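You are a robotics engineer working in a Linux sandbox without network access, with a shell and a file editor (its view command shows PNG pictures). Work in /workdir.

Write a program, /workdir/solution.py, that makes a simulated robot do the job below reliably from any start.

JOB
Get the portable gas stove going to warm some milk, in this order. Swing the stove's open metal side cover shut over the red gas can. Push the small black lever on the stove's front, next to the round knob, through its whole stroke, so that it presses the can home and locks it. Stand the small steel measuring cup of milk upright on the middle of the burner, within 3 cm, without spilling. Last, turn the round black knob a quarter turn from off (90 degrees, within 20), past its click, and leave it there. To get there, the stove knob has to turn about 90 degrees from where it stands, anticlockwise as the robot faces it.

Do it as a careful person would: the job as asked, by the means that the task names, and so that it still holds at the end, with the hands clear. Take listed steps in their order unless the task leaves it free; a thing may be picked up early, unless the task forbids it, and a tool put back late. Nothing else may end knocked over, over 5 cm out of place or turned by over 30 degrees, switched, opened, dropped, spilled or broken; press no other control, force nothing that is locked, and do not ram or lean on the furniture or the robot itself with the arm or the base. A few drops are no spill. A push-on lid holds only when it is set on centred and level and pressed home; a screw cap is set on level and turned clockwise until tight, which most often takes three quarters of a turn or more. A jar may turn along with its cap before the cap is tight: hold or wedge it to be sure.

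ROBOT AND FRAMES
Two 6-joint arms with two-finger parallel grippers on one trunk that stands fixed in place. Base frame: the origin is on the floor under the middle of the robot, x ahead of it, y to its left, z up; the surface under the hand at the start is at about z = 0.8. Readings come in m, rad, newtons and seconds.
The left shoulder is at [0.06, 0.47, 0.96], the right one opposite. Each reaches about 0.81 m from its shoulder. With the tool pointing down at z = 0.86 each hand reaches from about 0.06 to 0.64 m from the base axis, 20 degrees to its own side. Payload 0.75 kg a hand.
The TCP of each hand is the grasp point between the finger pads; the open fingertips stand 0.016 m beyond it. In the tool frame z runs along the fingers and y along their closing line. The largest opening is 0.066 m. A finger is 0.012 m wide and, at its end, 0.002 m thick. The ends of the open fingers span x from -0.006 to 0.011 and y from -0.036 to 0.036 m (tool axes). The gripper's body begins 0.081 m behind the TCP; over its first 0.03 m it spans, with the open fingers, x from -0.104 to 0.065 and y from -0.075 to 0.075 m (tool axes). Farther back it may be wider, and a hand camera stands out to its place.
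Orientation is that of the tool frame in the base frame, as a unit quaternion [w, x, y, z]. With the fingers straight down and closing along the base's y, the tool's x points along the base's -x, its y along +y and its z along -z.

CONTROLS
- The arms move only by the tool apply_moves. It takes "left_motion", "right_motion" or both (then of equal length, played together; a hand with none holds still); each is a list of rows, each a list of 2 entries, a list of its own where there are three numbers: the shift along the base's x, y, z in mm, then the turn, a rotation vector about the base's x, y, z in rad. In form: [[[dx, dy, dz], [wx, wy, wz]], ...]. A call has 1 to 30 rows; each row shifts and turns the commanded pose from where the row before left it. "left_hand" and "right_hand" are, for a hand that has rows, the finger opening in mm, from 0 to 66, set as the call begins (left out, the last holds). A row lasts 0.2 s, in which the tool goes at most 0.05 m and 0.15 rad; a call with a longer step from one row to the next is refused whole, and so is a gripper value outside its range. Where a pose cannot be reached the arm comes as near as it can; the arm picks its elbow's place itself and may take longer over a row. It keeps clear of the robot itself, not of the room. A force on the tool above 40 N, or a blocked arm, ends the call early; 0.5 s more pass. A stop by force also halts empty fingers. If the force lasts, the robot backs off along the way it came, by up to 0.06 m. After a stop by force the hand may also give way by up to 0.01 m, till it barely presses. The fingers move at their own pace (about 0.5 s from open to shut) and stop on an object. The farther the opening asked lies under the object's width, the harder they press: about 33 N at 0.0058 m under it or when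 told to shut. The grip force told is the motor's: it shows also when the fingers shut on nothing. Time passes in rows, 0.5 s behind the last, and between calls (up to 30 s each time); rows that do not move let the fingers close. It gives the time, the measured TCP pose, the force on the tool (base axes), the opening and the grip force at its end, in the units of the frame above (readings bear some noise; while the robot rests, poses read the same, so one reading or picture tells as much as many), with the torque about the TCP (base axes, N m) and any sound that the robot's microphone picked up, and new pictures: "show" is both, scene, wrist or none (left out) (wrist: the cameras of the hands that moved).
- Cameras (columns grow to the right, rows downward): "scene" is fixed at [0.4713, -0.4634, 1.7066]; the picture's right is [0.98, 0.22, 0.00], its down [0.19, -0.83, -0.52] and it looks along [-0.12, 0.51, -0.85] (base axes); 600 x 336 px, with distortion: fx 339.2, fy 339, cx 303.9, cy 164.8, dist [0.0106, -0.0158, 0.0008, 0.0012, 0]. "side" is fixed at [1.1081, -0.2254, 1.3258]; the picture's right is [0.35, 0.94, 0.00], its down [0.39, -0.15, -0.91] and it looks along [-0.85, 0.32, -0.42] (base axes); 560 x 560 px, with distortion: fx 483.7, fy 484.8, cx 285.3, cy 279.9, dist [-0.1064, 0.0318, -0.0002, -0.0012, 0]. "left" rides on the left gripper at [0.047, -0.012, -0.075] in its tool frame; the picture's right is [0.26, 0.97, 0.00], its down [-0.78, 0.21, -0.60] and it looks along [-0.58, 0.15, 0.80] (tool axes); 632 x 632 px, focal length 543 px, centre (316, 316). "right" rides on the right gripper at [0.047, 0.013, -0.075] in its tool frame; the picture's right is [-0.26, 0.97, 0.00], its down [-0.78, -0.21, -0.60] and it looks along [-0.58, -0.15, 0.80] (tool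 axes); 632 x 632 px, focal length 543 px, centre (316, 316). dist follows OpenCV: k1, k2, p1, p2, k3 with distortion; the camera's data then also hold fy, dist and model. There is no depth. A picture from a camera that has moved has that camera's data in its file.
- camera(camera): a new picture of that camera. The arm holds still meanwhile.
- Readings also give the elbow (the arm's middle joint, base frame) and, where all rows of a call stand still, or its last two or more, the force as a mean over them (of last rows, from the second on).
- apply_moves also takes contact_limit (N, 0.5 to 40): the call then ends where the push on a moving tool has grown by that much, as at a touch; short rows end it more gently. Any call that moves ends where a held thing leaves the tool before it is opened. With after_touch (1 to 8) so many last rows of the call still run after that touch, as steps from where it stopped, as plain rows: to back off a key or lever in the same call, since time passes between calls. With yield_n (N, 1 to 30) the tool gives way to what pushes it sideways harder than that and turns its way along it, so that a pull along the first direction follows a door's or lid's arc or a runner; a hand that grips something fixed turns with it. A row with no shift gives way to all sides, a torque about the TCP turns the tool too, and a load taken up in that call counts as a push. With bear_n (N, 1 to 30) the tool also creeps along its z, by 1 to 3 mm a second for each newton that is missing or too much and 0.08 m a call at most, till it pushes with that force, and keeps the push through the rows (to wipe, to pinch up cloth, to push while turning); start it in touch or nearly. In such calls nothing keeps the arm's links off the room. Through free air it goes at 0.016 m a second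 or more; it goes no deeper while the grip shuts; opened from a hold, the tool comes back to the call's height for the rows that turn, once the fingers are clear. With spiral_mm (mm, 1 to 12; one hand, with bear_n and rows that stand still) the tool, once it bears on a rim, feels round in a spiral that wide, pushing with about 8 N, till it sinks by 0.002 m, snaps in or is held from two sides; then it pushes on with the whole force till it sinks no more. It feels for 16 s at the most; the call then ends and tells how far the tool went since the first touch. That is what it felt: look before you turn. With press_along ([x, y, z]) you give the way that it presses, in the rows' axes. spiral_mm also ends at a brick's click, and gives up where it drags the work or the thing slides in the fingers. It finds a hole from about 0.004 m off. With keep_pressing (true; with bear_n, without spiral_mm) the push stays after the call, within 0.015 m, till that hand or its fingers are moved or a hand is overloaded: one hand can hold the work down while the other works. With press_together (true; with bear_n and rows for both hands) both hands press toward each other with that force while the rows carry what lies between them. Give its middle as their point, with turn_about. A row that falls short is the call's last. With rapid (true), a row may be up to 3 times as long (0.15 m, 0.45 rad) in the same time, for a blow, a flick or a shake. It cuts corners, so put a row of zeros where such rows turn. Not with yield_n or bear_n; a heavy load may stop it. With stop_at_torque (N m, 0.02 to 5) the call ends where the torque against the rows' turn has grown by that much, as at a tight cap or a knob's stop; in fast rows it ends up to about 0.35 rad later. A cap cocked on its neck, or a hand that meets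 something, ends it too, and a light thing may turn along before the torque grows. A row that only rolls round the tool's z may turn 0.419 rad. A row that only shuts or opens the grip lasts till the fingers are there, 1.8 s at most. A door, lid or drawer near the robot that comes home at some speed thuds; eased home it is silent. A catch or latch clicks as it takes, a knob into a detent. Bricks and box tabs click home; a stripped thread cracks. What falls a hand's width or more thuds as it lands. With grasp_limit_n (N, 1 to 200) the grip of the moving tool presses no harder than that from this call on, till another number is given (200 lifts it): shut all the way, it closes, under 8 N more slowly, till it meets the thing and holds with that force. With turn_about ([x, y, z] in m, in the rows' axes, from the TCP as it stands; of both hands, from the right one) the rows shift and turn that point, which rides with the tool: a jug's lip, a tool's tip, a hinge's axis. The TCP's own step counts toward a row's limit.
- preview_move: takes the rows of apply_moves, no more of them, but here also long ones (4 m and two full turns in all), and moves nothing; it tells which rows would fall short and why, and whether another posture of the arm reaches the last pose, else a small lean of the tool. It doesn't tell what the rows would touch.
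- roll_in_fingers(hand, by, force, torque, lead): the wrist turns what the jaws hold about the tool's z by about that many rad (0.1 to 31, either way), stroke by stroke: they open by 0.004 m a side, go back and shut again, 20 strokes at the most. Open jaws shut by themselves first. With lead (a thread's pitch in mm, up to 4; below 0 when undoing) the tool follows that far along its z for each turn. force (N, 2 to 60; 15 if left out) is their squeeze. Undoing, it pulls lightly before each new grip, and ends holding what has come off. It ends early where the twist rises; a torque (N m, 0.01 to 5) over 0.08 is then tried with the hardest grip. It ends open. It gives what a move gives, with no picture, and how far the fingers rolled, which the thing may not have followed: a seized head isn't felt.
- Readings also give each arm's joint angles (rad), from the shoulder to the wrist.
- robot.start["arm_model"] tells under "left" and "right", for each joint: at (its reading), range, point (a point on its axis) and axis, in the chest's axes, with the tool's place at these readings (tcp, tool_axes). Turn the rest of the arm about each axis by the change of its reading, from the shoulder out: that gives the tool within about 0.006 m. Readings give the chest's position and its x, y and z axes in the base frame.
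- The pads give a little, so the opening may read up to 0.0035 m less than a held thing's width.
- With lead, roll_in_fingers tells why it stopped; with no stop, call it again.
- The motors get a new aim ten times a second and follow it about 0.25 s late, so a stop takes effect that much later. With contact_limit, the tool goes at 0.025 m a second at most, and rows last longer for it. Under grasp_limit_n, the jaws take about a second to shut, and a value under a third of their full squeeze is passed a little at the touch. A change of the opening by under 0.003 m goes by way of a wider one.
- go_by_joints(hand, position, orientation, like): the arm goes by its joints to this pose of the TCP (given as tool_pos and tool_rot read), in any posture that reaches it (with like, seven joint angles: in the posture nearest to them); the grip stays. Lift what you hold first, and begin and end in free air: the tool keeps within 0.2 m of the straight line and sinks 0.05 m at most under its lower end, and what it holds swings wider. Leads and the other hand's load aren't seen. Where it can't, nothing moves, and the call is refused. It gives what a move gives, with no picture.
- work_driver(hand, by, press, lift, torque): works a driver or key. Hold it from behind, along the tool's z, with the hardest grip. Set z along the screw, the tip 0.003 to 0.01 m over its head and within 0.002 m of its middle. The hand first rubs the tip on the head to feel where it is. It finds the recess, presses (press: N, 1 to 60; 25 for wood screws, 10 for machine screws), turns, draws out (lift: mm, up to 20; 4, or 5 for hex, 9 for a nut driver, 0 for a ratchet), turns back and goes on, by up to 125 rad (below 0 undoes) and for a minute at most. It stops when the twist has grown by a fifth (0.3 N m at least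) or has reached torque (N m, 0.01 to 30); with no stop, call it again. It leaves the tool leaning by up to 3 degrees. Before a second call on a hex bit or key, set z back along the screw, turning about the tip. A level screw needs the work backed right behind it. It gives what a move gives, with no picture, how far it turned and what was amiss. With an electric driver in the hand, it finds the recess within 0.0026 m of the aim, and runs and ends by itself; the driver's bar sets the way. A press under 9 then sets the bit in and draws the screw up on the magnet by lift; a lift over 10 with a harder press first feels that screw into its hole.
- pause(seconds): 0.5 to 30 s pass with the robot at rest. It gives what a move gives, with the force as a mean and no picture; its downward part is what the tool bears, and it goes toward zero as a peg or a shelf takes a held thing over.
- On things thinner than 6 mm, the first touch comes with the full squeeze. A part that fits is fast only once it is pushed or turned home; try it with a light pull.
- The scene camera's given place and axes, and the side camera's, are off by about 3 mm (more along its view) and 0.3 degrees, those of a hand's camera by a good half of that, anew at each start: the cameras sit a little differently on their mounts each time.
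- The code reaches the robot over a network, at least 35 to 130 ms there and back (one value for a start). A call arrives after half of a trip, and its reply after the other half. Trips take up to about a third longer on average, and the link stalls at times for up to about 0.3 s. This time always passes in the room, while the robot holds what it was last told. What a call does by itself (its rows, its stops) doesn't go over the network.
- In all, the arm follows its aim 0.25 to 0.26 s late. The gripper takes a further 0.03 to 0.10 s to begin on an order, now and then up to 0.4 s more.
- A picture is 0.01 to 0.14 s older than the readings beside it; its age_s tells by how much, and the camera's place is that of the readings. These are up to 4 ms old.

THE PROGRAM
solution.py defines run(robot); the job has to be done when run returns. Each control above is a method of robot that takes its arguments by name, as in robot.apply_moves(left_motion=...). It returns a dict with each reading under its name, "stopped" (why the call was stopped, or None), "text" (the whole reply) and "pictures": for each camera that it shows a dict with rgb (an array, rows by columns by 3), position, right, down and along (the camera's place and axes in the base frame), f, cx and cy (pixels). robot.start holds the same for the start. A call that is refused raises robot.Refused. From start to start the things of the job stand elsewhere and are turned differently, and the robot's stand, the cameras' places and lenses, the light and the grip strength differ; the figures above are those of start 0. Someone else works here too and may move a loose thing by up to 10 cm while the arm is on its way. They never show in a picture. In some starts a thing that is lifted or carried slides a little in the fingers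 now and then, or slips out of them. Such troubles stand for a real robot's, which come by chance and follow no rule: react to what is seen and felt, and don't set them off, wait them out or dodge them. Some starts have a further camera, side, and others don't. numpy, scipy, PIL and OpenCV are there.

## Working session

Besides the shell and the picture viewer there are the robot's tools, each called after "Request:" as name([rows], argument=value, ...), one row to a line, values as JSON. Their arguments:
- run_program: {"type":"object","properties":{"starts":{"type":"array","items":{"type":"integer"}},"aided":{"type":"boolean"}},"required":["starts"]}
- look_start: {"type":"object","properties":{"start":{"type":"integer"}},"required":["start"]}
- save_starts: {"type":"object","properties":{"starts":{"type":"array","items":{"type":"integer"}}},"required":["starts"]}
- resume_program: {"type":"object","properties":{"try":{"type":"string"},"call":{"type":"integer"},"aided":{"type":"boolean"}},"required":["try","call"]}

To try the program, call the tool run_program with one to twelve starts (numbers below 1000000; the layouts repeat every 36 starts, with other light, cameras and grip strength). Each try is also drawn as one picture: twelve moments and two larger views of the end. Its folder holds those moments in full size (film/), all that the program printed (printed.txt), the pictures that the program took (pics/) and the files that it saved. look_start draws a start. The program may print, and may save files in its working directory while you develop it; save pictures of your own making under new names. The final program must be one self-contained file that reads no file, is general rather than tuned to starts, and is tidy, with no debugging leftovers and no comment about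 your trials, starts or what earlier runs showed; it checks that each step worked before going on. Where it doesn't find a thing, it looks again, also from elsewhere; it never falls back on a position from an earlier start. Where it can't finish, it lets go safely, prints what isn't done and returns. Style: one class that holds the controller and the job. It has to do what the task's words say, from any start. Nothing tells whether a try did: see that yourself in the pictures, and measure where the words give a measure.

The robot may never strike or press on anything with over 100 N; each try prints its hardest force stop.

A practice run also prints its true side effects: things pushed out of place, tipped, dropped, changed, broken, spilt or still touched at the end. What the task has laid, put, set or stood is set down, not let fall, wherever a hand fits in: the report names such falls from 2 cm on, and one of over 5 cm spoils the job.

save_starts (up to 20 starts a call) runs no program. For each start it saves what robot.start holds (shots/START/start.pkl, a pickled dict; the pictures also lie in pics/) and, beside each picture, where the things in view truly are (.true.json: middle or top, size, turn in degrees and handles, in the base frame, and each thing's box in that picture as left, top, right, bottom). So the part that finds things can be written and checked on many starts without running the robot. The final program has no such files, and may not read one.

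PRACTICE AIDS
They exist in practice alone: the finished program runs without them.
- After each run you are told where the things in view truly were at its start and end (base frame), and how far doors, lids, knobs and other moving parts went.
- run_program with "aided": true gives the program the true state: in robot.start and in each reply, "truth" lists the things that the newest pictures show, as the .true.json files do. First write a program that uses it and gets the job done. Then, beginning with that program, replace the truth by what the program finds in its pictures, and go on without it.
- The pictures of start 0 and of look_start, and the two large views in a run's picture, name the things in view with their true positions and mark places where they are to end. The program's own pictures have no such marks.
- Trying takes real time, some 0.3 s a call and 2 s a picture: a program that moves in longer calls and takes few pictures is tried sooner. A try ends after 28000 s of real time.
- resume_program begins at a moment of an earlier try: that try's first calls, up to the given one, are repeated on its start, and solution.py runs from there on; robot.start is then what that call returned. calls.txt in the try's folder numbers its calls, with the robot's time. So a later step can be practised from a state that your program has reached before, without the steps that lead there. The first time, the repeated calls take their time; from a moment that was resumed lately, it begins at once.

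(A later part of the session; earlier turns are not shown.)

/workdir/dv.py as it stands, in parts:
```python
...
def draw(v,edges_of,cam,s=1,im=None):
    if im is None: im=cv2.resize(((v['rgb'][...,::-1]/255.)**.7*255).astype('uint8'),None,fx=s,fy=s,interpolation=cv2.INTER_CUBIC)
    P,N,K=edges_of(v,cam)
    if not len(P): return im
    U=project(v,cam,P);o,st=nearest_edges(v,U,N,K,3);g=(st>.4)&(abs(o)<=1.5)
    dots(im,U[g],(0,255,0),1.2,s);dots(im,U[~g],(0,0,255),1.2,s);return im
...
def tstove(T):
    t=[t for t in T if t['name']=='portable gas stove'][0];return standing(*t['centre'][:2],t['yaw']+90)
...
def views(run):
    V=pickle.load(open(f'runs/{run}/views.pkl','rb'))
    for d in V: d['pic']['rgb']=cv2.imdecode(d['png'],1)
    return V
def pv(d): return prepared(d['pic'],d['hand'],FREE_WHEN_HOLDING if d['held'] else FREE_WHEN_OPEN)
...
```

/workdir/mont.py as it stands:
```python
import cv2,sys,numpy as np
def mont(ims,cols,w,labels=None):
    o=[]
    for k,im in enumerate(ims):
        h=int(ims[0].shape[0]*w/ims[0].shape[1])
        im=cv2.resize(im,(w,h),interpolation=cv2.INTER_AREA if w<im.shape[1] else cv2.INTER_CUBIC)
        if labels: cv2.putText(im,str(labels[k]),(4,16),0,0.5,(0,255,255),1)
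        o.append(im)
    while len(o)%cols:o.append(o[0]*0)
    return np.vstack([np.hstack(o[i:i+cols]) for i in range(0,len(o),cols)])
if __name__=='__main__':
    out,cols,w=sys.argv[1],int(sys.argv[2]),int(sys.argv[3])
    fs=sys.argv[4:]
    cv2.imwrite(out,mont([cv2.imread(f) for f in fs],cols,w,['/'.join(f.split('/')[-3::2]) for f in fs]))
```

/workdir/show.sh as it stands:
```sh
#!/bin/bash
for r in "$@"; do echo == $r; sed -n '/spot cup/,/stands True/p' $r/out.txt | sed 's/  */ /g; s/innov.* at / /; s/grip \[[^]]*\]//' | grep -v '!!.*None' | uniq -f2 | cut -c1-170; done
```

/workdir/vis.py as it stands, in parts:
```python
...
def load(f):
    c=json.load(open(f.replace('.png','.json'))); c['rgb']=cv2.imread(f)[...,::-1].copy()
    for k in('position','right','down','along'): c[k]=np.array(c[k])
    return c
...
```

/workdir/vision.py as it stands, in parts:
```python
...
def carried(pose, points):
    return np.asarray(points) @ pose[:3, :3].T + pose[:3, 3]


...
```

Request:
run_program(starts=[109,110,111,112,113,114,115,117,120,122,129,131], aided=true)

```text
start 109: the program ran to its end; ended at 206 s after 148 calls; force stops 0; side effects: none; picture: runs/013_start109/film.png
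truly, at the start (base frame, m): gas can cover middle [0.607, 0.215, 0.929], turned to 108.0 degrees (shut 0.0, open 108.0); gas can lever middle [0.484, 0.217, 0.854], slid to 0.0001 (shut 0.0, open 0.024); measuring cup middle [0.421, -0.174, 0.826], turned -90.0 degrees; stove burner top [0.609, 0.291, 0.894], turned -90.0 degrees; stove knob middle [0.476, 0.149, 0.84], turned to 0.0 degrees (shut 0.0, open 170.0); portable gas stove middle [0.6, 0.25, 0.852], turned -90.0 degrees; butane can middle [0.611, 0.147, 0.844], turned -90.0 degrees; utensil drawer middle [0.513, -0.134, 0.702], slid to 0.0 (shut 0.0, open 0.33)
truly, at the end (base frame, m): gas can cover middle [0.606, 0.139, 0.867], turned to -0.0 degrees (shut 0.0, open 108.0); gas can lever middle [0.483, 0.216, 0.83], slid to 0.0238 (shut 0.0, open 0.024); measuring cup middle [0.61, 0.247, 0.911], turned -90.0 degrees; stove knob middle [0.475, 0.149, 0.84], turned to 91.1 degrees (shut 0.0, open 170.0); portable gas stove middle [0.599, 0.25, 0.852], turned -90.0 degrees
truly, parts that move: gas can cover turns from 0 (shut) to 108 (open) degrees: 108 at the start, -0 to 108 on the way, -0 at the end; gas can lever slides from 0 (shut) to 24 (open) mm: 0.1 at the start, 0.1 to 24 on the way, 23.8 at the end; stove knob turns from 0 (shut) to 170 (open) degrees: 0 at the start, 0 to 91.2 on the way, 91.1 at the end; utensil drawer slides from 0 (shut) to 330 (open) mm: 0 at the start, 0 to 0 on the way, 0 at the end; can pusher slides from 0 (shut) to 6 (open) mm: 0 at the start, 0 to 6 on the way, 6 at the end; cutlery drawer slides from 0 (shut) to 330 (open) mm: 0 at the start, 0 to 0 on the way, 0 at the end

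start 110: the program ran to its end; ended at 279 s after 228 calls; force stops 0; side effects: spilled 4 ml or g; something was spilt; picture: runs/013_start110/film.png
truly, at the start (base frame, m): gas can cover middle [0.507, 0.215, 0.929], turned to 108.0 degrees (shut 0.0, open 108.0); gas can lever middle [0.384, 0.217, 0.854], slid to 0.0001 (shut 0.0, open 0.024); measuring cup middle [0.331, -0.065, 0.826], turned -90.0 degrees; stove burner top [0.509, 0.291, 0.894], turned -90.0 degrees; stove knob middle [0.376, 0.149, 0.84], turned to 0.0 degrees (shut 0.0, open 170.0); portable gas stove middle [0.5, 0.25, 0.852], turned -90.0 degrees; butane can middle [0.511, 0.147, 0.844], turned -90.0 degrees; utensil drawer middle [0.413, -0.134, 0.702], slid to 0.0 (shut 0.0, open 0.33); can pusher middle [0.582, 0.159, 0.835], slid to 0.0 (shut 0.0, open 0.006)
truly, at the end (base frame, m): gas can cover middle [0.507, 0.14, 0.867], turned to -0.0 degrees (shut 0.0, open 108.0); gas can lever middle [0.384, 0.218, 0.83], slid to 0.0238 (shut 0.0, open 0.024); measuring cup middle [0.549, 0.276, 0.911], turned -15.0 degrees; stove knob middle [0.376, 0.151, 0.84], turned to 89.2 degrees (shut 0.0, open 170.0); portable gas stove middle [0.5, 0.251, 0.852], turned -90.0 degrees; kitchen timer dial middle [0.525, -0.575, 0.848], turned to 0.0 degrees (shut 0.0, open 355.0); kitchen timer middle [0.525, -0.575, 0.817], turned -80.0 degrees; cutlery drawer middle [0.413, 0.325, 0.702], slid to 0.0 (shut 0.0, open 0.33); butane can middle [0.505, 0.148, 0.844], turned -90.0 degrees
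truly, parts that move: gas can cover turns from 0 (shut) to 108 (open) degrees: 108 at the start, -0 to 108 on the way, -0 at the end; gas can lever slides from 0 (shut) to 24 (open) mm: 0.1 at the start, -0 to 24 on the way, 23.8 at the end; stove knob turns from 0 (shut) to 170 (open) degrees: 0 at the start, 0 to 89.2 on the way, 89.2 at the end; utensil drawer slides from 0 (shut) to 330 (open) mm: 0 at the start, 0 to 0 on the way, 0 at the end; can pusher slides from 0 (shut) to 6 (open) mm: 0 at the start, 0 to 6 on the way, 6 at the end; cutlery drawer slides from 0 (shut) to 330 (open) mm: 0 at the start, 0 to 0 on the way, 0 at the end; kitchen timer dial turns from 0 (shut) to 355 (open) degrees: 0 at the start, 0 to 0 on the way, 0 at the end

start 111: the program ran to its end; ended at 217 s after 160 calls; force stops 0; side effects: none; picture: runs/013_start111/film.png
truly, at the start (base frame, m): gas can cover middle [0.558, 0.265, 0.929], turned to 108.0 degrees (shut 0.0, open 108.0); gas can lever middle [0.435, 0.267, 0.854], slid to 0.0001 (shut 0.0, open 0.024); measuring cup middle [0.472, 0.037, 0.826], turned -90.0 degrees; stove burner top [0.559, 0.341, 0.894], turned -90.0 degrees; stove knob middle [0.426, 0.199, 0.84], turned to 0.0 degrees (shut 0.0, open 170.0); utensil drawer middle [0.463, -0.084, 0.702], slid to 0.0 (shut 0.0, open 0.33); portable gas stove middle [0.55, 0.3, 0.852], turned -90.0 degrees; butane can middle [0.562, 0.197, 0.844], turned -90.0 degrees
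truly, at the end (base frame, m): gas can cover middle [0.554, 0.192, 0.867], turned to -0.0 degrees (shut 0.0, open 108.0); gas can lever middle [0.432, 0.271, 0.83], slid to 0.0238 (shut 0.0, open 0.024); measuring cup middle [0.542, 0.311, 0.911], turned -110.0 degrees; stove burner top [0.558, 0.344, 0.894], turned -91.0 degrees; stove knob middle [0.423, 0.204, 0.84], turned to 94.2 degrees (shut 0.0, open 170.0); portable gas stove middle [0.549, 0.303, 0.852], turned -91.0 degrees; kitchen timer dial middle [0.575, -0.525, 0.848], turned to 0.0 degrees (shut 0.0, open 355.0); kitchen timer middle [0.575, -0.525, 0.817], turned -80.0 degrees; butane can middle [0.553, 0.2, 0.844], turned -91.0 degrees; linen drawer middle [0.463, -0.543, 0.702], slid to 0.0 (shut 0.0, open 0.33)
truly, parts that move: gas can cover turns from 0 (shut) to 108 (open) degrees: 108 at the start, -0 to 108 on the way, -0 at the end; gas can lever slides from 0 (shut) to 24 (open) mm: 0.1 at the start, 0 to 24 on the way, 23.8 at the end; stove knob turns from 0 (shut) to 170 (open) degrees: 0 at the start, 0 to 94.5 on the way, 94.2 at the end; utensil drawer slides from 0 (shut) to 330 (open) mm: 0 at the start, 0 to 0 on the way, 0 at the end; can pusher slides from 0 (shut) to 6 (open) mm: 0 at the start, 0 to 6 on the way, 6 at the end; kitchen timer dial turns from 0 (shut) to 355 (open) degrees: 0 at the start, 0 to 0 on the way, 0 at the end; linen drawer slides from 0 (shut) to 330 (open) mm: 0 at the start, 0 to 0 on the way, 0 at the end

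start 112: the program ran to its end; ended at 225 s after 156 calls; force stops 0; side effects: none; picture: runs/013_start112/film.png
truly, at the start (base frame, m): gas can cover middle [0.507, 0.215, 0.929], turned to 108.0 degrees (shut 0.0, open 108.0); gas can lever middle [0.384, 0.217, 0.854], slid to 0.0001 (shut 0.0, open 0.024); measuring cup middle [0.446, -0.105, 0.826], turned -90.0 degrees; stove burner top [0.509, 0.291, 0.894], turned -90.0 degrees; stove knob middle [0.376, 0.149, 0.84], turned to 0.0 degrees (shut 0.0, open 170.0); portable gas stove middle [0.5, 0.25, 0.852], turned -90.0 degrees; butane can middle [0.511, 0.147, 0.844], turned -90.0 degrees; cutlery drawer middle [0.413, 0.325, 0.702], slid to 0.0 (shut 0.0, open 0.33); utensil drawer middle [0.413, -0.134, 0.702], slid to 0.0 (shut 0.0, open 0.33)
truly, at the end (base frame, m): gas can cover middle [0.511, 0.139, 0.867], turned to -0.0 degrees (shut 0.0, open 108.0); gas can lever middle [0.387, 0.214, 0.83], slid to 0.0238 (shut 0.0, open 0.024); measuring cup middle [0.515, 0.245, 0.911], turned -91.0 degrees; stove knob middle [0.38, 0.146, 0.84], turned to 89.2 degrees (shut 0.0, open 170.0); portable gas stove middle [0.502, 0.249, 0.852], turned -89.0 degrees; kitchen timer dial middle [0.525, -0.575, 0.848], turned to 0.0 degrees (shut 0.0, open 355.0); kitchen timer middle [0.525, -0.575, 0.817], turned -80.0 degrees; cutlery drawer middle [0.413, 0.325, 0.702], slid to 0.0 (shut 0.0, open 0.33); butane can middle [0.51, 0.146, 0.844], turned -89.0 degrees; linen drawer middle [0.413, -0.593, 0.702], slid to 0.0 (shut 0.0, open 0.33)
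truly, parts that move: gas can cover turns from 0 (shut) to 108 (open) degrees: 108 at the start, -0 to 108 on the way, -0 at the end; gas can lever slides from 0 (shut) to 24 (open) mm: 0.1 at the start, 0.1 to 24 on the way, 23.8 at the end; stove knob turns from 0 (shut) to 170 (open) degrees: 0 at the start, 0 to 89.6 on the way, 89.2 at the end; cutlery drawer slides from 0 (shut) to 330 (open) mm: 0 at the start, 0 to 0 on the way, 0 at the end; utensil drawer slides from 0 (shut) to 330 (open) mm: 0 at the start, 0 to 0 on the way, 0 at the end; kitchen timer dial turns from 0 (shut) to 355 (open) degrees: 0 at the start, 0 to 0 on the way, 0 at the end; linen drawer slides from 0 (shut) to 330 (open) mm: 0 at the start, 0 to 0 on the way, 0 at the end; can pusher slides from 0 (shut) to 6 (open) mm: 0 at the start, 0 to 0 on the way, 0 at the end

start 113: the program ran to its end; ended at 177 s after 130 calls; force stops 0; side effects: none; picture: runs/013_start113/film.png
truly, at the start (base frame, m): gas can cover middle [0.507, 0.265, 0.929], turned to 108.0 degrees (shut 0.0, open 108.0); gas can lever middle [0.384, 0.267, 0.854], slid to 0.0001 (shut 0.0, open 0.024); measuring cup middle [0.431, -0.081, 0.826], turned -90.0 degrees; stove burner top [0.509, 0.341, 0.894], turned -90.0 degrees; stove knob middle [0.376, 0.199, 0.84], turned to 0.0 degrees (shut 0.0, open 170.0); kitchen timer dial middle [0.525, -0.525, 0.848], turned to 0.0 degrees (shut 0.0, open 355.0); kitchen timer middle [0.525, -0.525, 0.817], turned -80.0 degrees; portable gas stove middle [0.5, 0.3, 0.852], turned -90.0 degrees; butane can middle [0.511, 0.197, 0.844], turned -90.0 degrees; kitchen scale tare button middle [0.534, -0.745, 0.819], slid to -0.0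 (shut 0.0, open 0.002); salt shaker middle [0.72, -0.495, 0.844], turned -90.0 degrees; kitchen scale middle [0.62, -0.69, 0.809], turned -90.0 degrees; can pusher middle [0.582, 0.209, 0.835], slid to 0.0 (shut 0.0, open 0.006); chopping board middle [0.63, -0.249, 0.802], turned -90.0 degrees
truly, at the end (base frame, m): gas can cover middle [0.505, 0.194, 0.867], turned to -0.0 degrees (shut 0.0, open 108.0); gas can lever middle [0.384, 0.274, 0.83], slid to 0.0238 (shut 0.0, open 0.024); measuring cup middle [0.509, 0.306, 0.911], turned -92.0 degrees; stove knob middle [0.374, 0.207, 0.84], turned to 89.7 degrees (shut 0.0, open 170.0); portable gas stove middle [0.5, 0.304, 0.852], turned -91.0 degrees; kitchen timer dial middle [0.525, -0.525, 0.848], turned to 0.0 degrees (shut 0.0, open 355.0); kitchen timer middle [0.525, -0.525, 0.817], turned -80.0 degrees; butane can middle [0.504, 0.202, 0.844], turned -91.0 degrees; linen drawer middle [0.413, -0.543, 0.702], slid to 0.0 (shut 0.0, open 0.33)
truly, parts that move: gas can cover turns from 0 (shut) to 108 (open) degrees: 108 at the start, -0 to 108 on the way, -0 at the end; gas can lever slides from 0 (shut) to 24 (open) mm: 0.1 at the start, 0.1 to 24 on the way, 23.8 at the end; stove knob turns from 0 (shut) to 170 (open) degrees: 0 at the start, 0 to 89.7 on the way, 89.7 at the end; kitchen timer dial turns from 0 (shut) to 355 (open) degrees: 0 at the start, 0 to 0 on the way, 0 at the end; kitchen scale tare button slides from 0 (shut) to 2 (open) mm: -0 at the start, -0 to -0 on the way, -0 at the end; can pusher slides from 0 (shut) to 6 (open) mm: 0 at the start, 0 to 6 on the way, 6 at the end; linen drawer slides from 0 (shut) to 330 (open) mm: 0 at the start, 0 to 0 on the way, 0 at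 the end

start 114: the program ran to its end; ended at 178 s after 122 calls; force stops 0; side effects: none; picture: runs/013_start114/film.png
truly, at the start (base frame, m): gas can cover middle [0.557, 0.215, 0.929], turned to 108.0 degrees (shut 0.0, open 108.0); gas can lever middle [0.434, 0.217, 0.854], slid to 0.0001 (shut 0.0, open 0.024); measuring cup middle [0.347, -0.121, 0.826], turned -90.0 degrees; stove burner top [0.559, 0.291, 0.894], turned -90.0 degrees; stove knob middle [0.426, 0.149, 0.84], turned to 0.0 degrees (shut 0.0, open 170.0); portable gas stove middle [0.55, 0.25, 0.852], turned -90.0 degrees; butane can middle [0.561, 0.147, 0.844], turned -90.0 degrees; can pusher middle [0.632, 0.159, 0.835], slid to 0.0 (shut 0.0, open 0.006); utensil drawer middle [0.463, -0.134, 0.702], slid to 0.0 (shut 0.0, open 0.33)
truly, at the end (base frame, m): gas can cover middle [0.557, 0.14, 0.867], turned to -0.0 degrees (shut 0.0, open 108.0); gas can lever middle [0.434, 0.217, 0.83], slid to 0.0238 (shut 0.0, open 0.024); measuring cup middle [0.559, 0.256, 0.911], turned -94.0 degrees; stove burner top [0.559, 0.292, 0.894], turned -90.0 degrees; stove knob middle [0.426, 0.15, 0.84], turned to 89.8 degrees (shut 0.0, open 170.0); portable gas stove middle [0.55, 0.25, 0.852], turned -90.0 degrees; kitchen timer dial middle [0.575, -0.575, 0.848], turned to 0.0 degrees (shut 0.0, open 355.0); kitchen timer middle [0.575, -0.575, 0.817], turned -80.0 degrees
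truly, parts that move: gas can cover turns from 0 (shut) to 108 (open) degrees: 108 at the start, -0 to 108 on the way, -0 at the end; gas can lever slides from 0 (shut) to 24 (open) mm: 0.1 at the start, -0 to 24 on the way, 23.8 at the end; stove knob turns from 0 (shut) to 170 (open) degrees: 0 at the start, 0 to 89.8 on the way, 89.8 at the end; can pusher slides from 0 (shut) to 6 (open) mm: 0 at the start, 0 to 6 on the way, 5.9 at the end; utensil drawer slides from 0 (shut) to 330 (open) mm: 0 at the start, 0 to 0 on the way, 0 at the end; kitchen timer dial turns from 0 (shut) to 355 (open) degrees: 0 at the start, 0 to 0 on the way, 0 at the end

start 115: the program ran to its end; ended at 171 s after 118 calls; force stops 0; side effects: none; picture: runs/013_start115/film.png
truly, at the start (base frame, m): gas can cover middle [0.558, 0.215, 0.929], turned to 108.0 degrees (shut 0.0, open 108.0); gas can lever middle [0.434, 0.217, 0.854], slid to 0.0001 (shut 0.0, open 0.024); measuring cup middle [0.4, -0.049, 0.826], turned -90.0 degrees; stove burner top [0.559, 0.291, 0.894], turned -90.0 degrees; stove knob middle [0.426, 0.149, 0.84], turned to 0.0 degrees (shut 0.0, open 170.0); portable gas stove middle [0.55, 0.25, 0.852], turned -90.0 degrees; butane can middle [0.561, 0.147, 0.844], turned -90.0 degrees; can pusher middle [0.632, 0.159, 0.835], slid to 0.0 (shut 0.0, open 0.006); utensil drawer middle [0.463, -0.134, 0.702], slid to 0.0 (shut 0.0, open 0.33)
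truly, at the end (base frame, m): gas can cover middle [0.556, 0.141, 0.867], turned to -0.0 degrees (shut 0.0, open 108.0); gas can lever middle [0.434, 0.22, 0.83], slid to 0.0238 (shut 0.0, open 0.024); measuring cup middle [0.563, 0.252, 0.911], turned -90.0 degrees; stove knob middle [0.425, 0.152, 0.84], turned to 90.0 degrees (shut 0.0, open 170.0); portable gas stove middle [0.55, 0.252, 0.852], turned -91.0 degrees; kitchen timer dial middle [0.575, -0.575, 0.848], turned to 0.0 degrees (shut 0.0, open 355.0); kitchen timer middle [0.575, -0.575, 0.817], turned -80.0 degrees
truly, parts that move: gas can cover turns from 0 (shut) to 108 (open) degrees: 108 at the start, -0 to 108 on the way, -0 at the end; gas can lever slides from 0 (shut) to 24 (open) mm: 0.1 at the start, 0.1 to 24 on the way, 23.8 at the end; stove knob turns from 0 (shut) to 170 (open) degrees: 0 at the start, 0 to 90 on the way, 90 at the end; can pusher slides from 0 (shut) to 6 (open) mm: 0 at the start, 0 to 6 on the way, 6 at the end; utensil drawer slides from 0 (shut) to 330 (open) mm: 0 at the start, 0 to 0 on the way, 0 at the end; kitchen timer dial turns from 0 (shut) to 355 (open) degrees: 0 at the start, 0 to 0 on the way, 0 at the end

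start 117: the program ran to its end; ended at 218 s after 159 calls; force stops 0; side effects: none; picture: runs/013_start117/film.png
truly, at the start (base frame, m): gas can cover middle [0.607, 0.215, 0.929], turned to 108.0 degrees (shut 0.0, open 108.0); gas can lever middle [0.484, 0.217, 0.854], slid to 0.0001 (shut 0.0, open 0.024); measuring cup middle [0.478, -0.124, 0.826], turned -90.0 degrees; stove burner top [0.609, 0.291, 0.894], turned -90.0 degrees; stove knob middle [0.476, 0.149, 0.84], turned to 0.0 degrees (shut 0.0, open 170.0); portable gas stove middle [0.6, 0.25, 0.852], turned -90.0 degrees; butane can middle [0.611, 0.147, 0.844], turned -90.0 degrees
truly, at the end (base frame, m): gas can cover middle [0.612, 0.139, 0.867], turned to -0.0 degrees (shut 0.0, open 108.0); gas can lever middle [0.488, 0.215, 0.83], slid to 0.0238 (shut 0.0, open 0.024); measuring cup middle [0.617, 0.241, 0.911], turned -88.0 degrees; stove burner top [0.611, 0.291, 0.894], turned -89.0 degrees; stove knob middle [0.48, 0.147, 0.84], turned to 92.7 degrees (shut 0.0, open 170.0); portable gas stove middle [0.603, 0.25, 0.852], turned -89.0 degrees
truly, parts that move: gas can cover turns from 0 (shut) to 108 (open) degrees: 108 at the start, -0 to 108 on the way, -0 at the end; gas can lever slides from 0 (shut) to 24 (open) mm: 0.1 at the start, -0 to 24 on the way, 23.8 at the end; stove knob turns from 0 (shut) to 170 (open) degrees: 0 at the start, 0 to 92.7 on the way, 92.7 at the end; can pusher slides from 0 (shut) to 6 (open) mm: 0 at the start, 0 to 6 on the way, 6 at the end; cutlery drawer slides from 0 (shut) to 330 (open) mm: 0 at the start, 0 to 0 on the way, 0 at the end; utensil drawer slides from 0 (shut) to 330 (open) mm: 0 at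 the start, 0 to 0 on the way, 0 at the end

start 120: the program ran to its end; ended at 224 s after 168 calls; force stops 0; side effects: none; picture: runs/013_start120/film.png
truly, at the start (base frame, m): gas can cover middle [0.607, 0.215, 0.929], turned to 108.0 degrees (shut 0.0, open 108.0); gas can lever middle [0.484, 0.217, 0.854], slid to 0.0001 (shut 0.0, open 0.024); measuring cup middle [0.459, -0.006, 0.826], turned -90.0 degrees; stove burner top [0.609, 0.291, 0.894], turned -90.0 degrees; stove knob middle [0.476, 0.149, 0.84], turned to 0.0 degrees (shut 0.0, open 170.0); kitchen timer dial middle [0.625, -0.575, 0.848], turned to 0.0 degrees (shut 0.0, open 355.0); portable gas stove middle [0.6, 0.25, 0.852], turned -90.0 degrees; kitchen timer middle [0.625, -0.575, 0.817], turned -80.0 degrees; butane can middle [0.611, 0.147, 0.844], turned -90.0 degrees; can pusher middle [0.682, 0.159, 0.835], slid to 0.0 (shut 0.0, open 0.006); cutlery drawer middle [0.513, 0.325, 0.702], slid to 0.0 (shut 0.0, open 0.33); chopping board middle [0.73, -0.299, 0.802], turned -90.0 degrees
truly, at the end (base frame, m): gas can cover middle [0.603, 0.141, 0.867], turned to -0.0 degrees (shut 0.0, open 108.0); gas can lever middle [0.481, 0.221, 0.83], slid to 0.0238 (shut 0.0, open 0.024); measuring cup middle [0.613, 0.246, 0.911], turned -86.0 degrees; stove knob middle [0.472, 0.153, 0.84], turned to 90.1 degrees (shut 0.0, open 170.0); portable gas stove middle [0.597, 0.252, 0.852], turned -91.0 degrees
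truly, parts that move: gas can cover turns from 0 (shut) to 108 (open) degrees: 108 at the start, -0 to 108 on the way, -0 at the end; gas can lever slides from 0 (shut) to 24 (open) mm: 0.1 at the start, 0.1 to 24 on the way, 23.8 at the end; stove knob turns from 0 (shut) to 170 (open) degrees: 0 at the start, 0 to 90.5 on the way, 90.1 at the end; kitchen timer dial turns from 0 (shut) to 355 (open) degrees: 0 at the start, 0 to 0 on the way, 0 at the end; can pusher slides from 0 (shut) to 6 (open) mm: 0 at the start, 0 to 6 on the way, 6 at the end; cutlery drawer slides from 0 (shut) to 330 (open) mm: 0 at the start, 0 to 0 on the way, 0 at the end; utensil drawer slides from 0 (shut) to 330 (open) mm: 0 at the start, 0 to 0 on the way, 0 at the end

start 122: the program ran to its end; ended at 208 s after 159 calls; force stops 0; side effects: none; picture: runs/013_start122/film.png
truly, at the start (base frame, m): gas can cover middle [0.558, 0.265, 0.929], turned to 108.0 degrees (shut 0.0, open 108.0); gas can lever middle [0.435, 0.267, 0.854], slid to 0.0001 (shut 0.0, open 0.024); measuring cup middle [0.487, -0.069, 0.826], turned -90.0 degrees; stove burner top [0.559, 0.341, 0.894], turned -90.0 degrees; stove knob middle [0.426, 0.199, 0.84], turned to 0.0 degrees (shut 0.0, open 170.0); portable gas stove middle [0.55, 0.3, 0.852], turned -90.0 degrees; butane can middle [0.562, 0.197, 0.844], turned -90.0 degrees; can pusher middle [0.632, 0.209, 0.835], slid to 0.0 (shut 0.0, open 0.006); utensil drawer middle [0.463, -0.084, 0.702], slid to 0.0 (shut 0.0, open 0.33)
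truly, at the end (base frame, m): gas can cover middle [0.56, 0.188, 0.867], turned to -0.0 degrees (shut 0.0, open 108.0); gas can lever middle [0.436, 0.263, 0.83], slid to 0.0238 (shut 0.0, open 0.024); measuring cup middle [0.563, 0.294, 0.911], turned -90.0 degrees; stove knob middle [0.429, 0.196, 0.84], turned to 87.0 degrees (shut 0.0, open 170.0); portable gas stove middle [0.551, 0.298, 0.852], turned -89.0 degrees; kitchen timer dial middle [0.575, -0.525, 0.848], turned to 0.0 degrees (shut 0.0, open 355.0); kitchen timer middle [0.575, -0.525, 0.817], turned -80.0 degrees; butane can middle [0.558, 0.196, 0.844], turned -89.0 degrees; linen drawer middle [0.463, -0.543, 0.702], slid to 0.0 (shut 0.0, open 0.33)
truly, parts that move: gas can cover turns from 0 (shut) to 108 (open) degrees: 108 at the start, -0 to 108 on the way, -0 at the end; gas can lever slides from 0 (shut) to 24 (open) mm: 0.1 at the start, 0.1 to 24 on the way, 23.8 at the end; stove knob turns from 0 (shut) to 170 (open) degrees: 0 at the start, 0 to 87.3 on the way, 87 at the end; can pusher slides from 0 (shut) to 6 (open) mm: 0 at the start, 0 to 6 on the way, 6 at the end; utensil drawer slides from 0 (shut) to 330 (open) mm: 0 at the start, 0 to 0 on the way, 0 at the end; kitchen timer dial turns from 0 (shut) to 355 (open) degrees: 0 at the start, 0 to 0 on the way, 0 at the end; linen drawer slides from 0 (shut) to 330 (open) mm: 0 at the start, 0 to 0 on the way, 0 at the end

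start 129: the program ran to its end; ended at 212 s after 159 calls; force stops 0; side effects: none; picture: runs/013_start129/film.png
truly, at the start (base frame, m): gas can cover middle [0.507, 0.265, 0.929], turned to 108.0 degrees (shut 0.0, open 108.0); gas can lever middle [0.384, 0.267, 0.854], slid to 0.0001 (shut 0.0, open 0.024); measuring cup middle [0.431, 0.048, 0.826], turned -90.0 degrees; stove burner top [0.509, 0.341, 0.894], turned -90.0 degrees; stove knob middle [0.376, 0.199, 0.84], turned to 0.0 degrees (shut 0.0, open 170.0); kitchen timer dial middle [0.525, -0.525, 0.848], turned to 0.0 degrees (shut 0.0, open 355.0); kitchen timer middle [0.525, -0.525, 0.817], turned -80.0 degrees; portable gas stove middle [0.5, 0.3, 0.852], turned -90.0 degrees; kitchen scale tare button middle [0.534, -0.745, 0.819], slid to -0.0 (shut 0.0, open 0.002); salt shaker middle [0.72, -0.495, 0.844], turned -90.0 degrees; kitchen scale middle [0.62, -0.69, 0.809], turned -90.0 degrees; chopping board middle [0.63, -0.249, 0.802], turned -90.0 degrees; butane can middle [0.511, 0.197, 0.844], turned -90.0 degrees; can pusher middle [0.582, 0.209, 0.835], slid to 0.0 (shut 0.0, open 0.006)
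truly, at the end (base frame, m): gas can cover middle [0.504, 0.193, 0.867], turned to -0.0 degrees (shut 0.0, open 108.0); gas can lever middle [0.383, 0.273, 0.83], slid to 0.0238 (shut 0.0, open 0.024); measuring cup middle [0.514, 0.302, 0.911], turned -93.0 degrees; stove burner top [0.509, 0.344, 0.894], turned -91.0 degrees; stove knob middle [0.373, 0.206, 0.84], turned to 91.8 degrees (shut 0.0, open 170.0); portable gas stove middle [0.499, 0.303, 0.852], turned -91.0 degrees; kitchen timer dial middle [0.525, -0.525, 0.848], turned to 0.0 degrees (shut 0.0, open 355.0); kitchen timer middle [0.525, -0.525, 0.817], turned -80.0 degrees; butane can middle [0.503, 0.201, 0.844], turned -91.0 degrees; linen drawer middle [0.413, -0.543, 0.702], slid to 0.0 (shut 0.0, open 0.33)
truly, parts that move: gas can cover turns from 0 (shut) to 108 (open) degrees: 108 at the start, -0 to 108 on the way, -0 at the end; gas can lever slides from 0 (shut) to 24 (open) mm: 0.1 at the start, 0.1 to 24 on the way, 23.8 at the end; stove knob turns from 0 (shut) to 170 (open) degrees: 0 at the start, 0 to 91.8 on the way, 91.8 at the end; kitchen timer dial turns from 0 (shut) to 355 (open) degrees: 0 at the start, 0 to 0 on the way, 0 at the end; kitchen scale tare button slides from 0 (shut) to 2 (open) mm: -0 at the start, -0 to -0 on the way, -0 at the end; can pusher slides from 0 (shut) to 6 (open) mm: 0 at the start, 0 to 6 on the way, 6 at the end; linen drawer slides from 0 (shut) to 330 (open) mm: 0 at the start, 0 to 0 on the way, 0 at the end

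start 131: the program ran to its end; ended at 218 s after 153 calls; force stops 0; side effects: none; picture: runs/013_start131/film.png
truly, at the start (base frame, m): gas can cover middle [0.507, 0.215, 0.929], turned to 108.0 degrees (shut 0.0, open 108.0); gas can lever middle [0.384, 0.217, 0.854], slid to 0.0001 (shut 0.0, open 0.024); measuring cup middle [0.324, -0.249, 0.826], turned -90.0 degrees; stove burner top [0.509, 0.291, 0.894], turned -90.0 degrees; stove knob middle [0.376, 0.149, 0.84], turned to 0.0 degrees (shut 0.0, open 170.0); kitchen timer dial middle [0.525, -0.575, 0.848], turned to 0.0 degrees (shut 0.0, open 355.0); portable gas stove middle [0.5, 0.25, 0.852], turned -90.0 degrees; kitchen timer middle [0.525, -0.575, 0.817], turned -80.0 degrees; butane can middle [0.511, 0.147, 0.844], turned -90.0 degrees; chopping board middle [0.63, -0.299, 0.802], turned -90.0 degrees; cutlery drawer middle [0.413, 0.325, 0.702], slid to 0.0 (shut 0.0, open 0.33); salt shaker middle [0.72, -0.545, 0.844], turned -90.0 degrees; kitchen scale middle [0.62, -0.74, 0.809], turned -90.0 degrees
truly, at the end (base frame, m): gas can cover middle [0.504, 0.143, 0.867], turned to -0.0 degrees (shut 0.0, open 108.0); gas can lever middle [0.383, 0.222, 0.83], slid to 0.0238 (shut 0.0, open 0.024); measuring cup middle [0.515, 0.249, 0.911], turned -89.0 degrees; stove burner top [0.509, 0.294, 0.894], turned -91.0 degrees; stove knob middle [0.373, 0.155, 0.84], turned to 94.6 degrees (shut 0.0, open 170.0); portable gas stove middle [0.499, 0.253, 0.852], turned -91.0 degrees; kitchen timer dial middle [0.525, -0.575, 0.848], turned to 0.0 degrees (shut 0.0, open 355.0); kitchen timer middle [0.525, -0.575, 0.817], turned -80.0 degrees; butane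 can middle [0.503, 0.15, 0.844], turned -91.0 degrees; linen drawer middle [0.413, -0.593, 0.702], slid to 0.0 (shut 0.0, open 0.33)
truly, parts that move: gas can cover turns from 0 (shut) to 108 (open) degrees: 108 at the start, -0 to 108 on the way, -0 at the end; gas can lever slides from 0 (shut) to 24 (open) mm: 0.1 at the start, 0.1 to 24 on the way, 23.8 at the end; stove knob turns from 0 (shut) to 170 (open) degrees: 0 at the start, 0 to 94.6 on the way, 94.6 at the end; kitchen timer dial turns from 0 (shut) to 355 (open) degrees: 0 at the start, 0 to 0 on the way, 0 at the end; cutlery drawer slides from 0 (shut) to 330 (open) mm: 0 at the start, 0 to 0 on the way, 0 at the end; can pusher slides from 0 (shut) to 6 (open) mm: 0 at the start, 0 to 0 on the way, 0 at the end; utensil drawer slides from 0 (shut) to 330 (open) mm: 0 at the start, 0 to 0 on the way, 0 at the end; linen drawer slides from 0 (shut) to 330 (open) mm: 0 at the start, 0 to 0 on the way, 0 at the end
```

```bash
cd /workdir && sed -n '/spot cup/,/stands True/p' runs/013_start110/out.txt | sed 's/  */ /g; s/innov.* at / /' | grep -v touch | cut -c1-190; cat > t10.py <<'E'
from dv import *
for run in sys.argv[1:]:
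    print(run); last=None
    for d in pickle.load(open(f'runs/{run}/views.pkl','rb')):
        T=d['T']; st=tstove(list(T.values()))
        r=(T.get('can pusher',{}).get('now'),T.get('gas can lever',{}).get('now'),(carried(np.linalg.inv(st),T['butane can']['centre'])*1000).round().tolist())
        if r!=last: print('  ',d['n'],r)
        last=r
E
python t10.py 013_start112 013_start131 013_start111 013_start129
```

```text
41 t59 spot cup False True [ 0.3371 -0.0218 0.8 ]
41 t59 plan left lean 0 [0.507 0.2925 0.8858]
44 t73 look cup left 0.85  [ 0.332 -0.02 0.8 ] -90 err [1.4 1.4 0.3] [-0. -0. -0.1]
44 t73 plan left lean 0 [0.5087 0.293 0.8854]
46 t75 look cup left 0.85  [ 0.332 -0.02 0.8 ] -90 err [1. 2. 0.2] [-0. -0. -0.1]
53 t82 move left 4 0.0015 [ 0. 0.2 -1.4] [ 0. 0.2 -0.1] [-4.3, 6.5, -4.1]
54 t83 close cup 2.8 31.1
58 t86 held left 2.2 [ 0.33 -0.016 0.827] slide 17.0 err [0.9 4.5 7.7] [ 0. -0.2 -2.5] true tilt 4 foot 0.815
66 t94 plan left lean 0 [0.5085 0.2932 0.8855]
69 t97 spot cup True True [ 0.3356 -0.0143 0.8 ]
69 t97 look cup left 0.76  [ 0.334 -0.012 0.8 ] -44 err [1.4 2.2 0.1] [-0. -0. -0.7]
71 t102 look cup left 0.84  [ 0.334 -0.013 0.8 ] -44 err [1.9 1.3 0.2] [-0. -0. -0.8]
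71 t102 plan left lean 0 [0.5085 0.2933 0.8855]
73 t106 look cup left 0.78  [ 0.334 -0.012 0.8 ] -43 err [1.3 2.4 0.1] [-0. -0. -0.5]
81 t114 move left 5 0.0015 [ 0.2 1.6 -2.5] [0.5 0. 0.1] [13.7, -19.4, -0.8]
82 t115 close cup 3.6 30.4
86 t118 held left 3.5 [ 0.33 -0.007 0.826] slide 17.0 err [-2.5 5.6 2.5] [ 0.3 0.1 -5.9] true tilt 5 foot 0.82
97 t129 plan left lean 0 [0.5081 0.2937 0.8856]
100 t132 look cup left 0.62  [ 0.353 -0.003 0.8 ] -47 err [-7.3 -1.1 0. ] [ -0. -0. -11.]
100 t132 plan left lean 0 [0.5053 0.2891 0.8855]
102 t134 look cup left 0.83  [ 0.357 -0.002 0.8 ] -37 err [-3.4 -0.4 0.1] [-0. 0. -0.5]
108 t141 move left 4 0.0015 [ 1.3 0.3 -0.4] [ 0.1 -0.1 -0.1] [3.7, -6.6, -3.3]
109 t142 close cup 3.9 31.0
113 t145 held left 3.5 [0.353 0.001 0.828] slide 19.5 err [-7.3 1.9 4.5] [ 0.2 -0.1 -9.3] true tilt 5 foot 0.82
121 t152 plan left lean 0 [0.5053 0.289 0.8855]
124 t155 spot cup True True [ 0.3638 -0.0075 0.8 ]
124 t155 look cup left 0.81  [ 0.363 -0.006 0.8 ] -22 err [-5.5 -0.1 0.2] [-0. -0. -0.7]
126 t160 look cup left 0.78  [ 0.363 -0.006 0.8 ] -22 err [-5.1 -0.4 0.1] [-0. -0. -0.6]
126 t160 plan left lean 10 [0.5052 0.2891 0.8855]
128 t162 look cup left 0.85  [ 0.364 -0.007 0.8 ] -22 err [-4.6 -0.8 0.2] [-0. -0. -0.6]
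134 t169 close cup 3.3 31.1
138 t172 held left 2.8 [ 0.362 -0.007 0.826] slide 2.0 err [-3.7 -0.1 5. ] [ 0.3 -0. -2. ] true tilt 3 foot 0.819
140 !! 174.8 stopped in row 1 (left hand): the held thing left the tool; the commanded pose is now the measured one ['stopped in row 1 (left hand): the held thing left the tool; the commande
Setback: the left hand was stopped: stopped in row 1 (left hand): the held thing left the tool; the commanded pose is now the measured one
141 t176 was shut at 0.1
148 t183 plan left lean 0 [0.5052 0.289 0.8854]
151 t186 look cup left 0.79  [0.378 0.032 0.8 ] -19 err [-2.6 3.5 0.1] [-0. 0. -0.5]
151 t186 plan left lean 0 [0.506 0.2912 0.8854]
153 t188 look cup left 0.82  [0.379 0.031 0.8 ] -19 err [-2.3 2.5 0. ] [-0. -0. -0.7]
161 t196 move left 5 0.0015 [-0.5 -1.2 -1.2] [-0.2 0. -0.1] [13.2, -22.3, -1.4]
162 t197 close cup 2.4 30.9
166 t200 held left 2.2 [0.377 0.031 0.827] slide 0.0 err [-0.6 1.5 3.7] [ 0.2 0.3 -4.7] true tilt 4 foot 0.82
168 t202 held left 2.2 [0.386 0.044 0.829] slide 0.0 err [-0.7 1.8 2.7] [-0.3 -0. -4.7] true tilt 5 foot 0.822
170 t205 held left 2.2 [0.387 0.043 0.926] slide 0.0 err [0.1 1.3 2.6] [-0.7 -0.4 -4.5] true tilt 5 foot 0.92
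172 t210 held left 2.2 [0.506 0.291 0.926] slide 0.0 err [-2.7 2.9 1.6] [-0.3 0. -4.5] true tilt 5 foot 0.92
185 t222 look stove left 0.68  [0.495 0.252 0.8 ] -1 err [-4.8 2. 0.2] [ 0. 0.1 -0.5]
185 t222 look cup left 0.80  [0.503 0.288 0.886] -15 err [-4.5 3.1 1.1] [ 0.1 0.1 -0.6]
185 t222 stands True [-2.3 -4.9 0.9] 0.0
013_start112
   9 (0.0, 0.0001, [11.0, -103.0, 44.0])
   37 (0.0, 0.0239, [6.0, -103.0, 44.0])
   107 (0.0, 0.0238, [6.0, -103.0, 44.0])
   125 (0.0, 0.0238, [7.0, -103.0, 44.0])
   154 (0.0, 0.0238, [6.0, -103.0, 44.0])
013_start131
   8 (0.0, 0.0001, [11.0, -103.0, 44.0])
   37 (0.0, 0.0239, [6.0, -102.0, 44.0])
   125 (0.0, 0.0238, [5.0, -103.0, 44.0])
   138 (0.0, 0.0238, [7.0, -103.0, 44.0])
   151 (0.0, 0.0238, [6.0, -103.0, 44.0])
013_start111
   8 (0.0, 0.0001, [12.0, -103.0, 44.0])
   38 (0.006, 0.024, [7.0, -102.0, 44.0])
   114 (0.006, 0.0239, [7.0, -102.0, 44.0])
   130 (0.006, 0.0239, [6.0, -103.0, 44.0])
   143 (0.006, 0.0238, [7.0, -103.0, 44.0])
   157 (0.006, 0.0238, [6.0, -103.0, 44.0])
013_start129
   7 (0.0, 0.0001, [11.0, -103.0, 44.0])
   38 (0.006, 0.0239, [6.0, -102.0, 44.0])
   130 (0.006, 0.0238, [8.0, -103.0, 44.0])
   143 (0.006, 0.0238, [6.0, -102.0, 44.0])
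```

```bash
cd /workdir && sed -n '/^54 /,/^66 /p;/^82 /,/^97 /p;/^109 /,/^121 /p' runs/013_start110/out.txt | sed 's/  */ /g; s/innov.* at / /' | cut -c1-150; python - <<'E'
from dv import *
V=pickle.load(open('runs/013_start112/views.pkl','rb')); print([(d['n'],id(d['T'].get('can pusher'))%100000) for d in V][:12],V[-1]['T']['can pusher'] is V[4]['T']['can pusher'])
ims=[];lab=[]
for d in views('013_start110'):
    if 45<d['n']<170 and (d['held'] or d['n'] in(46,69)):
        v=pv(d)
        if d['held']: im=draw(v,cup_edges,np.linalg.inv(d['tool']@d['grip']['cup'])@d['cam'])
        else: im=v['rgb'][...,::-1].copy()
        t=d['T']['measuring cup']; ims.append(im); lab.append('%d yaw %s'%(d['n'],t['yaw'])); print(d['n'],{k:v for k,v in t.items() if k not in('box','name')})
cv2.imwrite('v/a.png',mont(ims[:12],4,380,lab))
E
```

```text
54 t83 close cup 2.8 31.1
58 t86 held left 2.2 [ 0.33 -0.016 0.827] slide 17.0 err [0.9 4.5 7.7] [ 0. -0.2 -2.5] true tilt 4 foot 0.815
60 t88 touch [-0.4 0.1 0.7] [-0. 0.1 -0.1] [9.8, -13.8, 0.7] 2.2
61 t89 touch [1.3 0.4 3.1] [-0.2 -0.1 0.1] [0.4, -1.7, 2.8] 2.2
62 t90 touch [1.3 0.4 5.3] [-0.4 -0.2 0.3] [0.9, -1.7, 2.8] 2.2
66 t94 plan left lean 0 [0.5085 0.2932 0.8855]
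82 t115 close cup 3.6 30.4
86 t118 held left 3.5 [ 0.33 -0.007 0.826] slide 17.0 err [-2.5 5.6 2.5] [ 0.3 0.1 -5.9] true tilt 5 foot 0.82
90 t122 touch [ 1.9 -0.3 2.6] [-0.6 -0.3 0. ] [4.2, -6.7, 3.2] 3.5
91 t123 touch [1.1 0.6 3.6] [ 0. -0.4 0. ] [-8.9, 15.3, -2.0] 3.5
92 t123 touch [ 0.5 -1.5 4.3] [-0.5 -0.4 -0.5] [3.9, -5.1, 4.0] 3.5
93 t124 touch [ 1.3 -0.4 5.4] [-0.5 -0.4 -0.2] [3.0, -5.5, 3.8] 3.5
97 t129 plan left lean 0 [0.5081 0.2937 0.8856]
109 t142 close cup 3.9 31.0
113 t145 held left 3.5 [0.353 0.001 0.828] slide 19.5 err [-7.3 1.9 4.5] [ 0.2 -0.1 -9.3] true tilt 5 foot 0.82
115 t147 touch [-1.2 -0.3 -0.6] [-0.1 -0.3 -0.1] [8.6, -11.0, 1.9] 3.5
116 t147 touch [-0.8 -0.8 3.7] [-0.3 -0.4 -0.1] [-15.0, 20.5, -3.6] 3.5
117 t148 touch [-0.4 -1.4 5.2] [-0.6 -0.6 -0.1] [2.5, -6.1, 2.8] 3.5
121 t152 plan left lean 0 [0.5053 0.289 0.8855]
[(9, 36672), (11, 35072), (20, 35072), (22, 35072), (24, 35072), (37, 35072), (43, 35072), (45, 35072), (54, 35072), (57, 35072), (59, 35072), (74, 35072)] True
46 {'centre': [0.331, -0.065, 0.826], 'size': [0.165, 0.078, 0.052], 'yaw': -90.0, 'tilt': 0, 'foot_top_z': [0.8, 0.852], 'handles': [[0.331, -0.114, 0.85]]}
55 {'centre': [0.327, -0.064, 0.826], 'size': [0.165, 0.078, 0.052], 'yaw': -94.0, 'tilt': 1, 'foot_top_z': [0.799, 0.853], 'handles': [[0.323, -0.113, 0.85]]}
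58 {'centre': [0.328, -0.064, 0.848], 'size': [0.165, 0.078, 0.052], 'yaw': -94.0, 'tilt': 4, 'foot_top_z': [0.815, 0.881], 'handles': [[0.323, -0.113, 0.869]]}
69 {'centre': [0.364, -0.043, 0.826], 'size': [0.165, 0.078, 0.052], 'yaw': -43.0, 'tilt': 0, 'foot_top_z': [0.8, 0.852], 'handles': [[0.4, -0.077, 0.85]]}
83 {'centre': [0.364, -0.043, 0.827], 'size': [0.165, 0.078, 0.052], 'yaw': -45.0, 'tilt': 2, 'foot_top_z': [0.8, 0.855], 'handles': [[0.398, -0.078, 0.851]]}
86 {'centre': [0.364, -0.042, 0.85], 'size': [0.165, 0.078, 0.052], 'yaw': -46.0, 'tilt': 5, 'foot_top_z': [0.82, 0.881], 'handles': [[0.397, -0.079, 0.873]]}
110 {'centre': [0.396, -0.025, 0.826], 'size': [0.165, 0.078, 0.052], 'yaw': -36.0, 'tilt': 1, 'foot_top_z': [0.8, 0.853], 'handles': [[0.435, -0.054, 0.85]]}
113 {'centre': [0.397, -0.024, 0.85], 'size': [0.165, 0.078, 0.052], 'yaw': -36.0, 'tilt': 5, 'foot_top_z': [0.82, 0.881], 'handles': [[0.435, -0.055, 0.873]]}
135 {'centre': [0.408, -0.018, 0.826], 'size': [0.165, 0.078, 0.052], 'yaw': -17.0, 'tilt': 0, 'foot_top_z': [0.8, 0.852], 'handles': [[0.455, -0.032, 0.85]]}
138 {'centre': [0.407, -0.019, 0.848], 'size': [0.165, 0.078, 0.052], 'yaw': -16.0, 'tilt': 3, 'foot_top_z': [0.819, 0.878], 'handles': [[0.455, -0.032, 0.871]]}
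163 {'centre': [0.421, 0.02, 0.827], 'size': [0.165, 0.078, 0.052], 'yaw': -13.0, 'tilt': 2, 'foot_top_z': [0.799, 0.855], 'handles': [[0.469, 0.009, 0.85]]}
166 {'centre': [0.42, 0.019, 0.851], 'size': [0.165, 0.078, 0.052], 'yaw': -13.0, 'tilt': 4, 'foot_top_z': [0.82, 0.882], 'handles': [[0.468, 0.009, 0.873]]}
168 {'centre': [0.428, 0.031, 0.853], 'size': [0.165, 0.078, 0.052], 'yaw': -13.0, 'tilt': 5, 'foot_top_z': [0.822, 0.884], 'handles': [[0.477, 0.021, 0.876]]}
```

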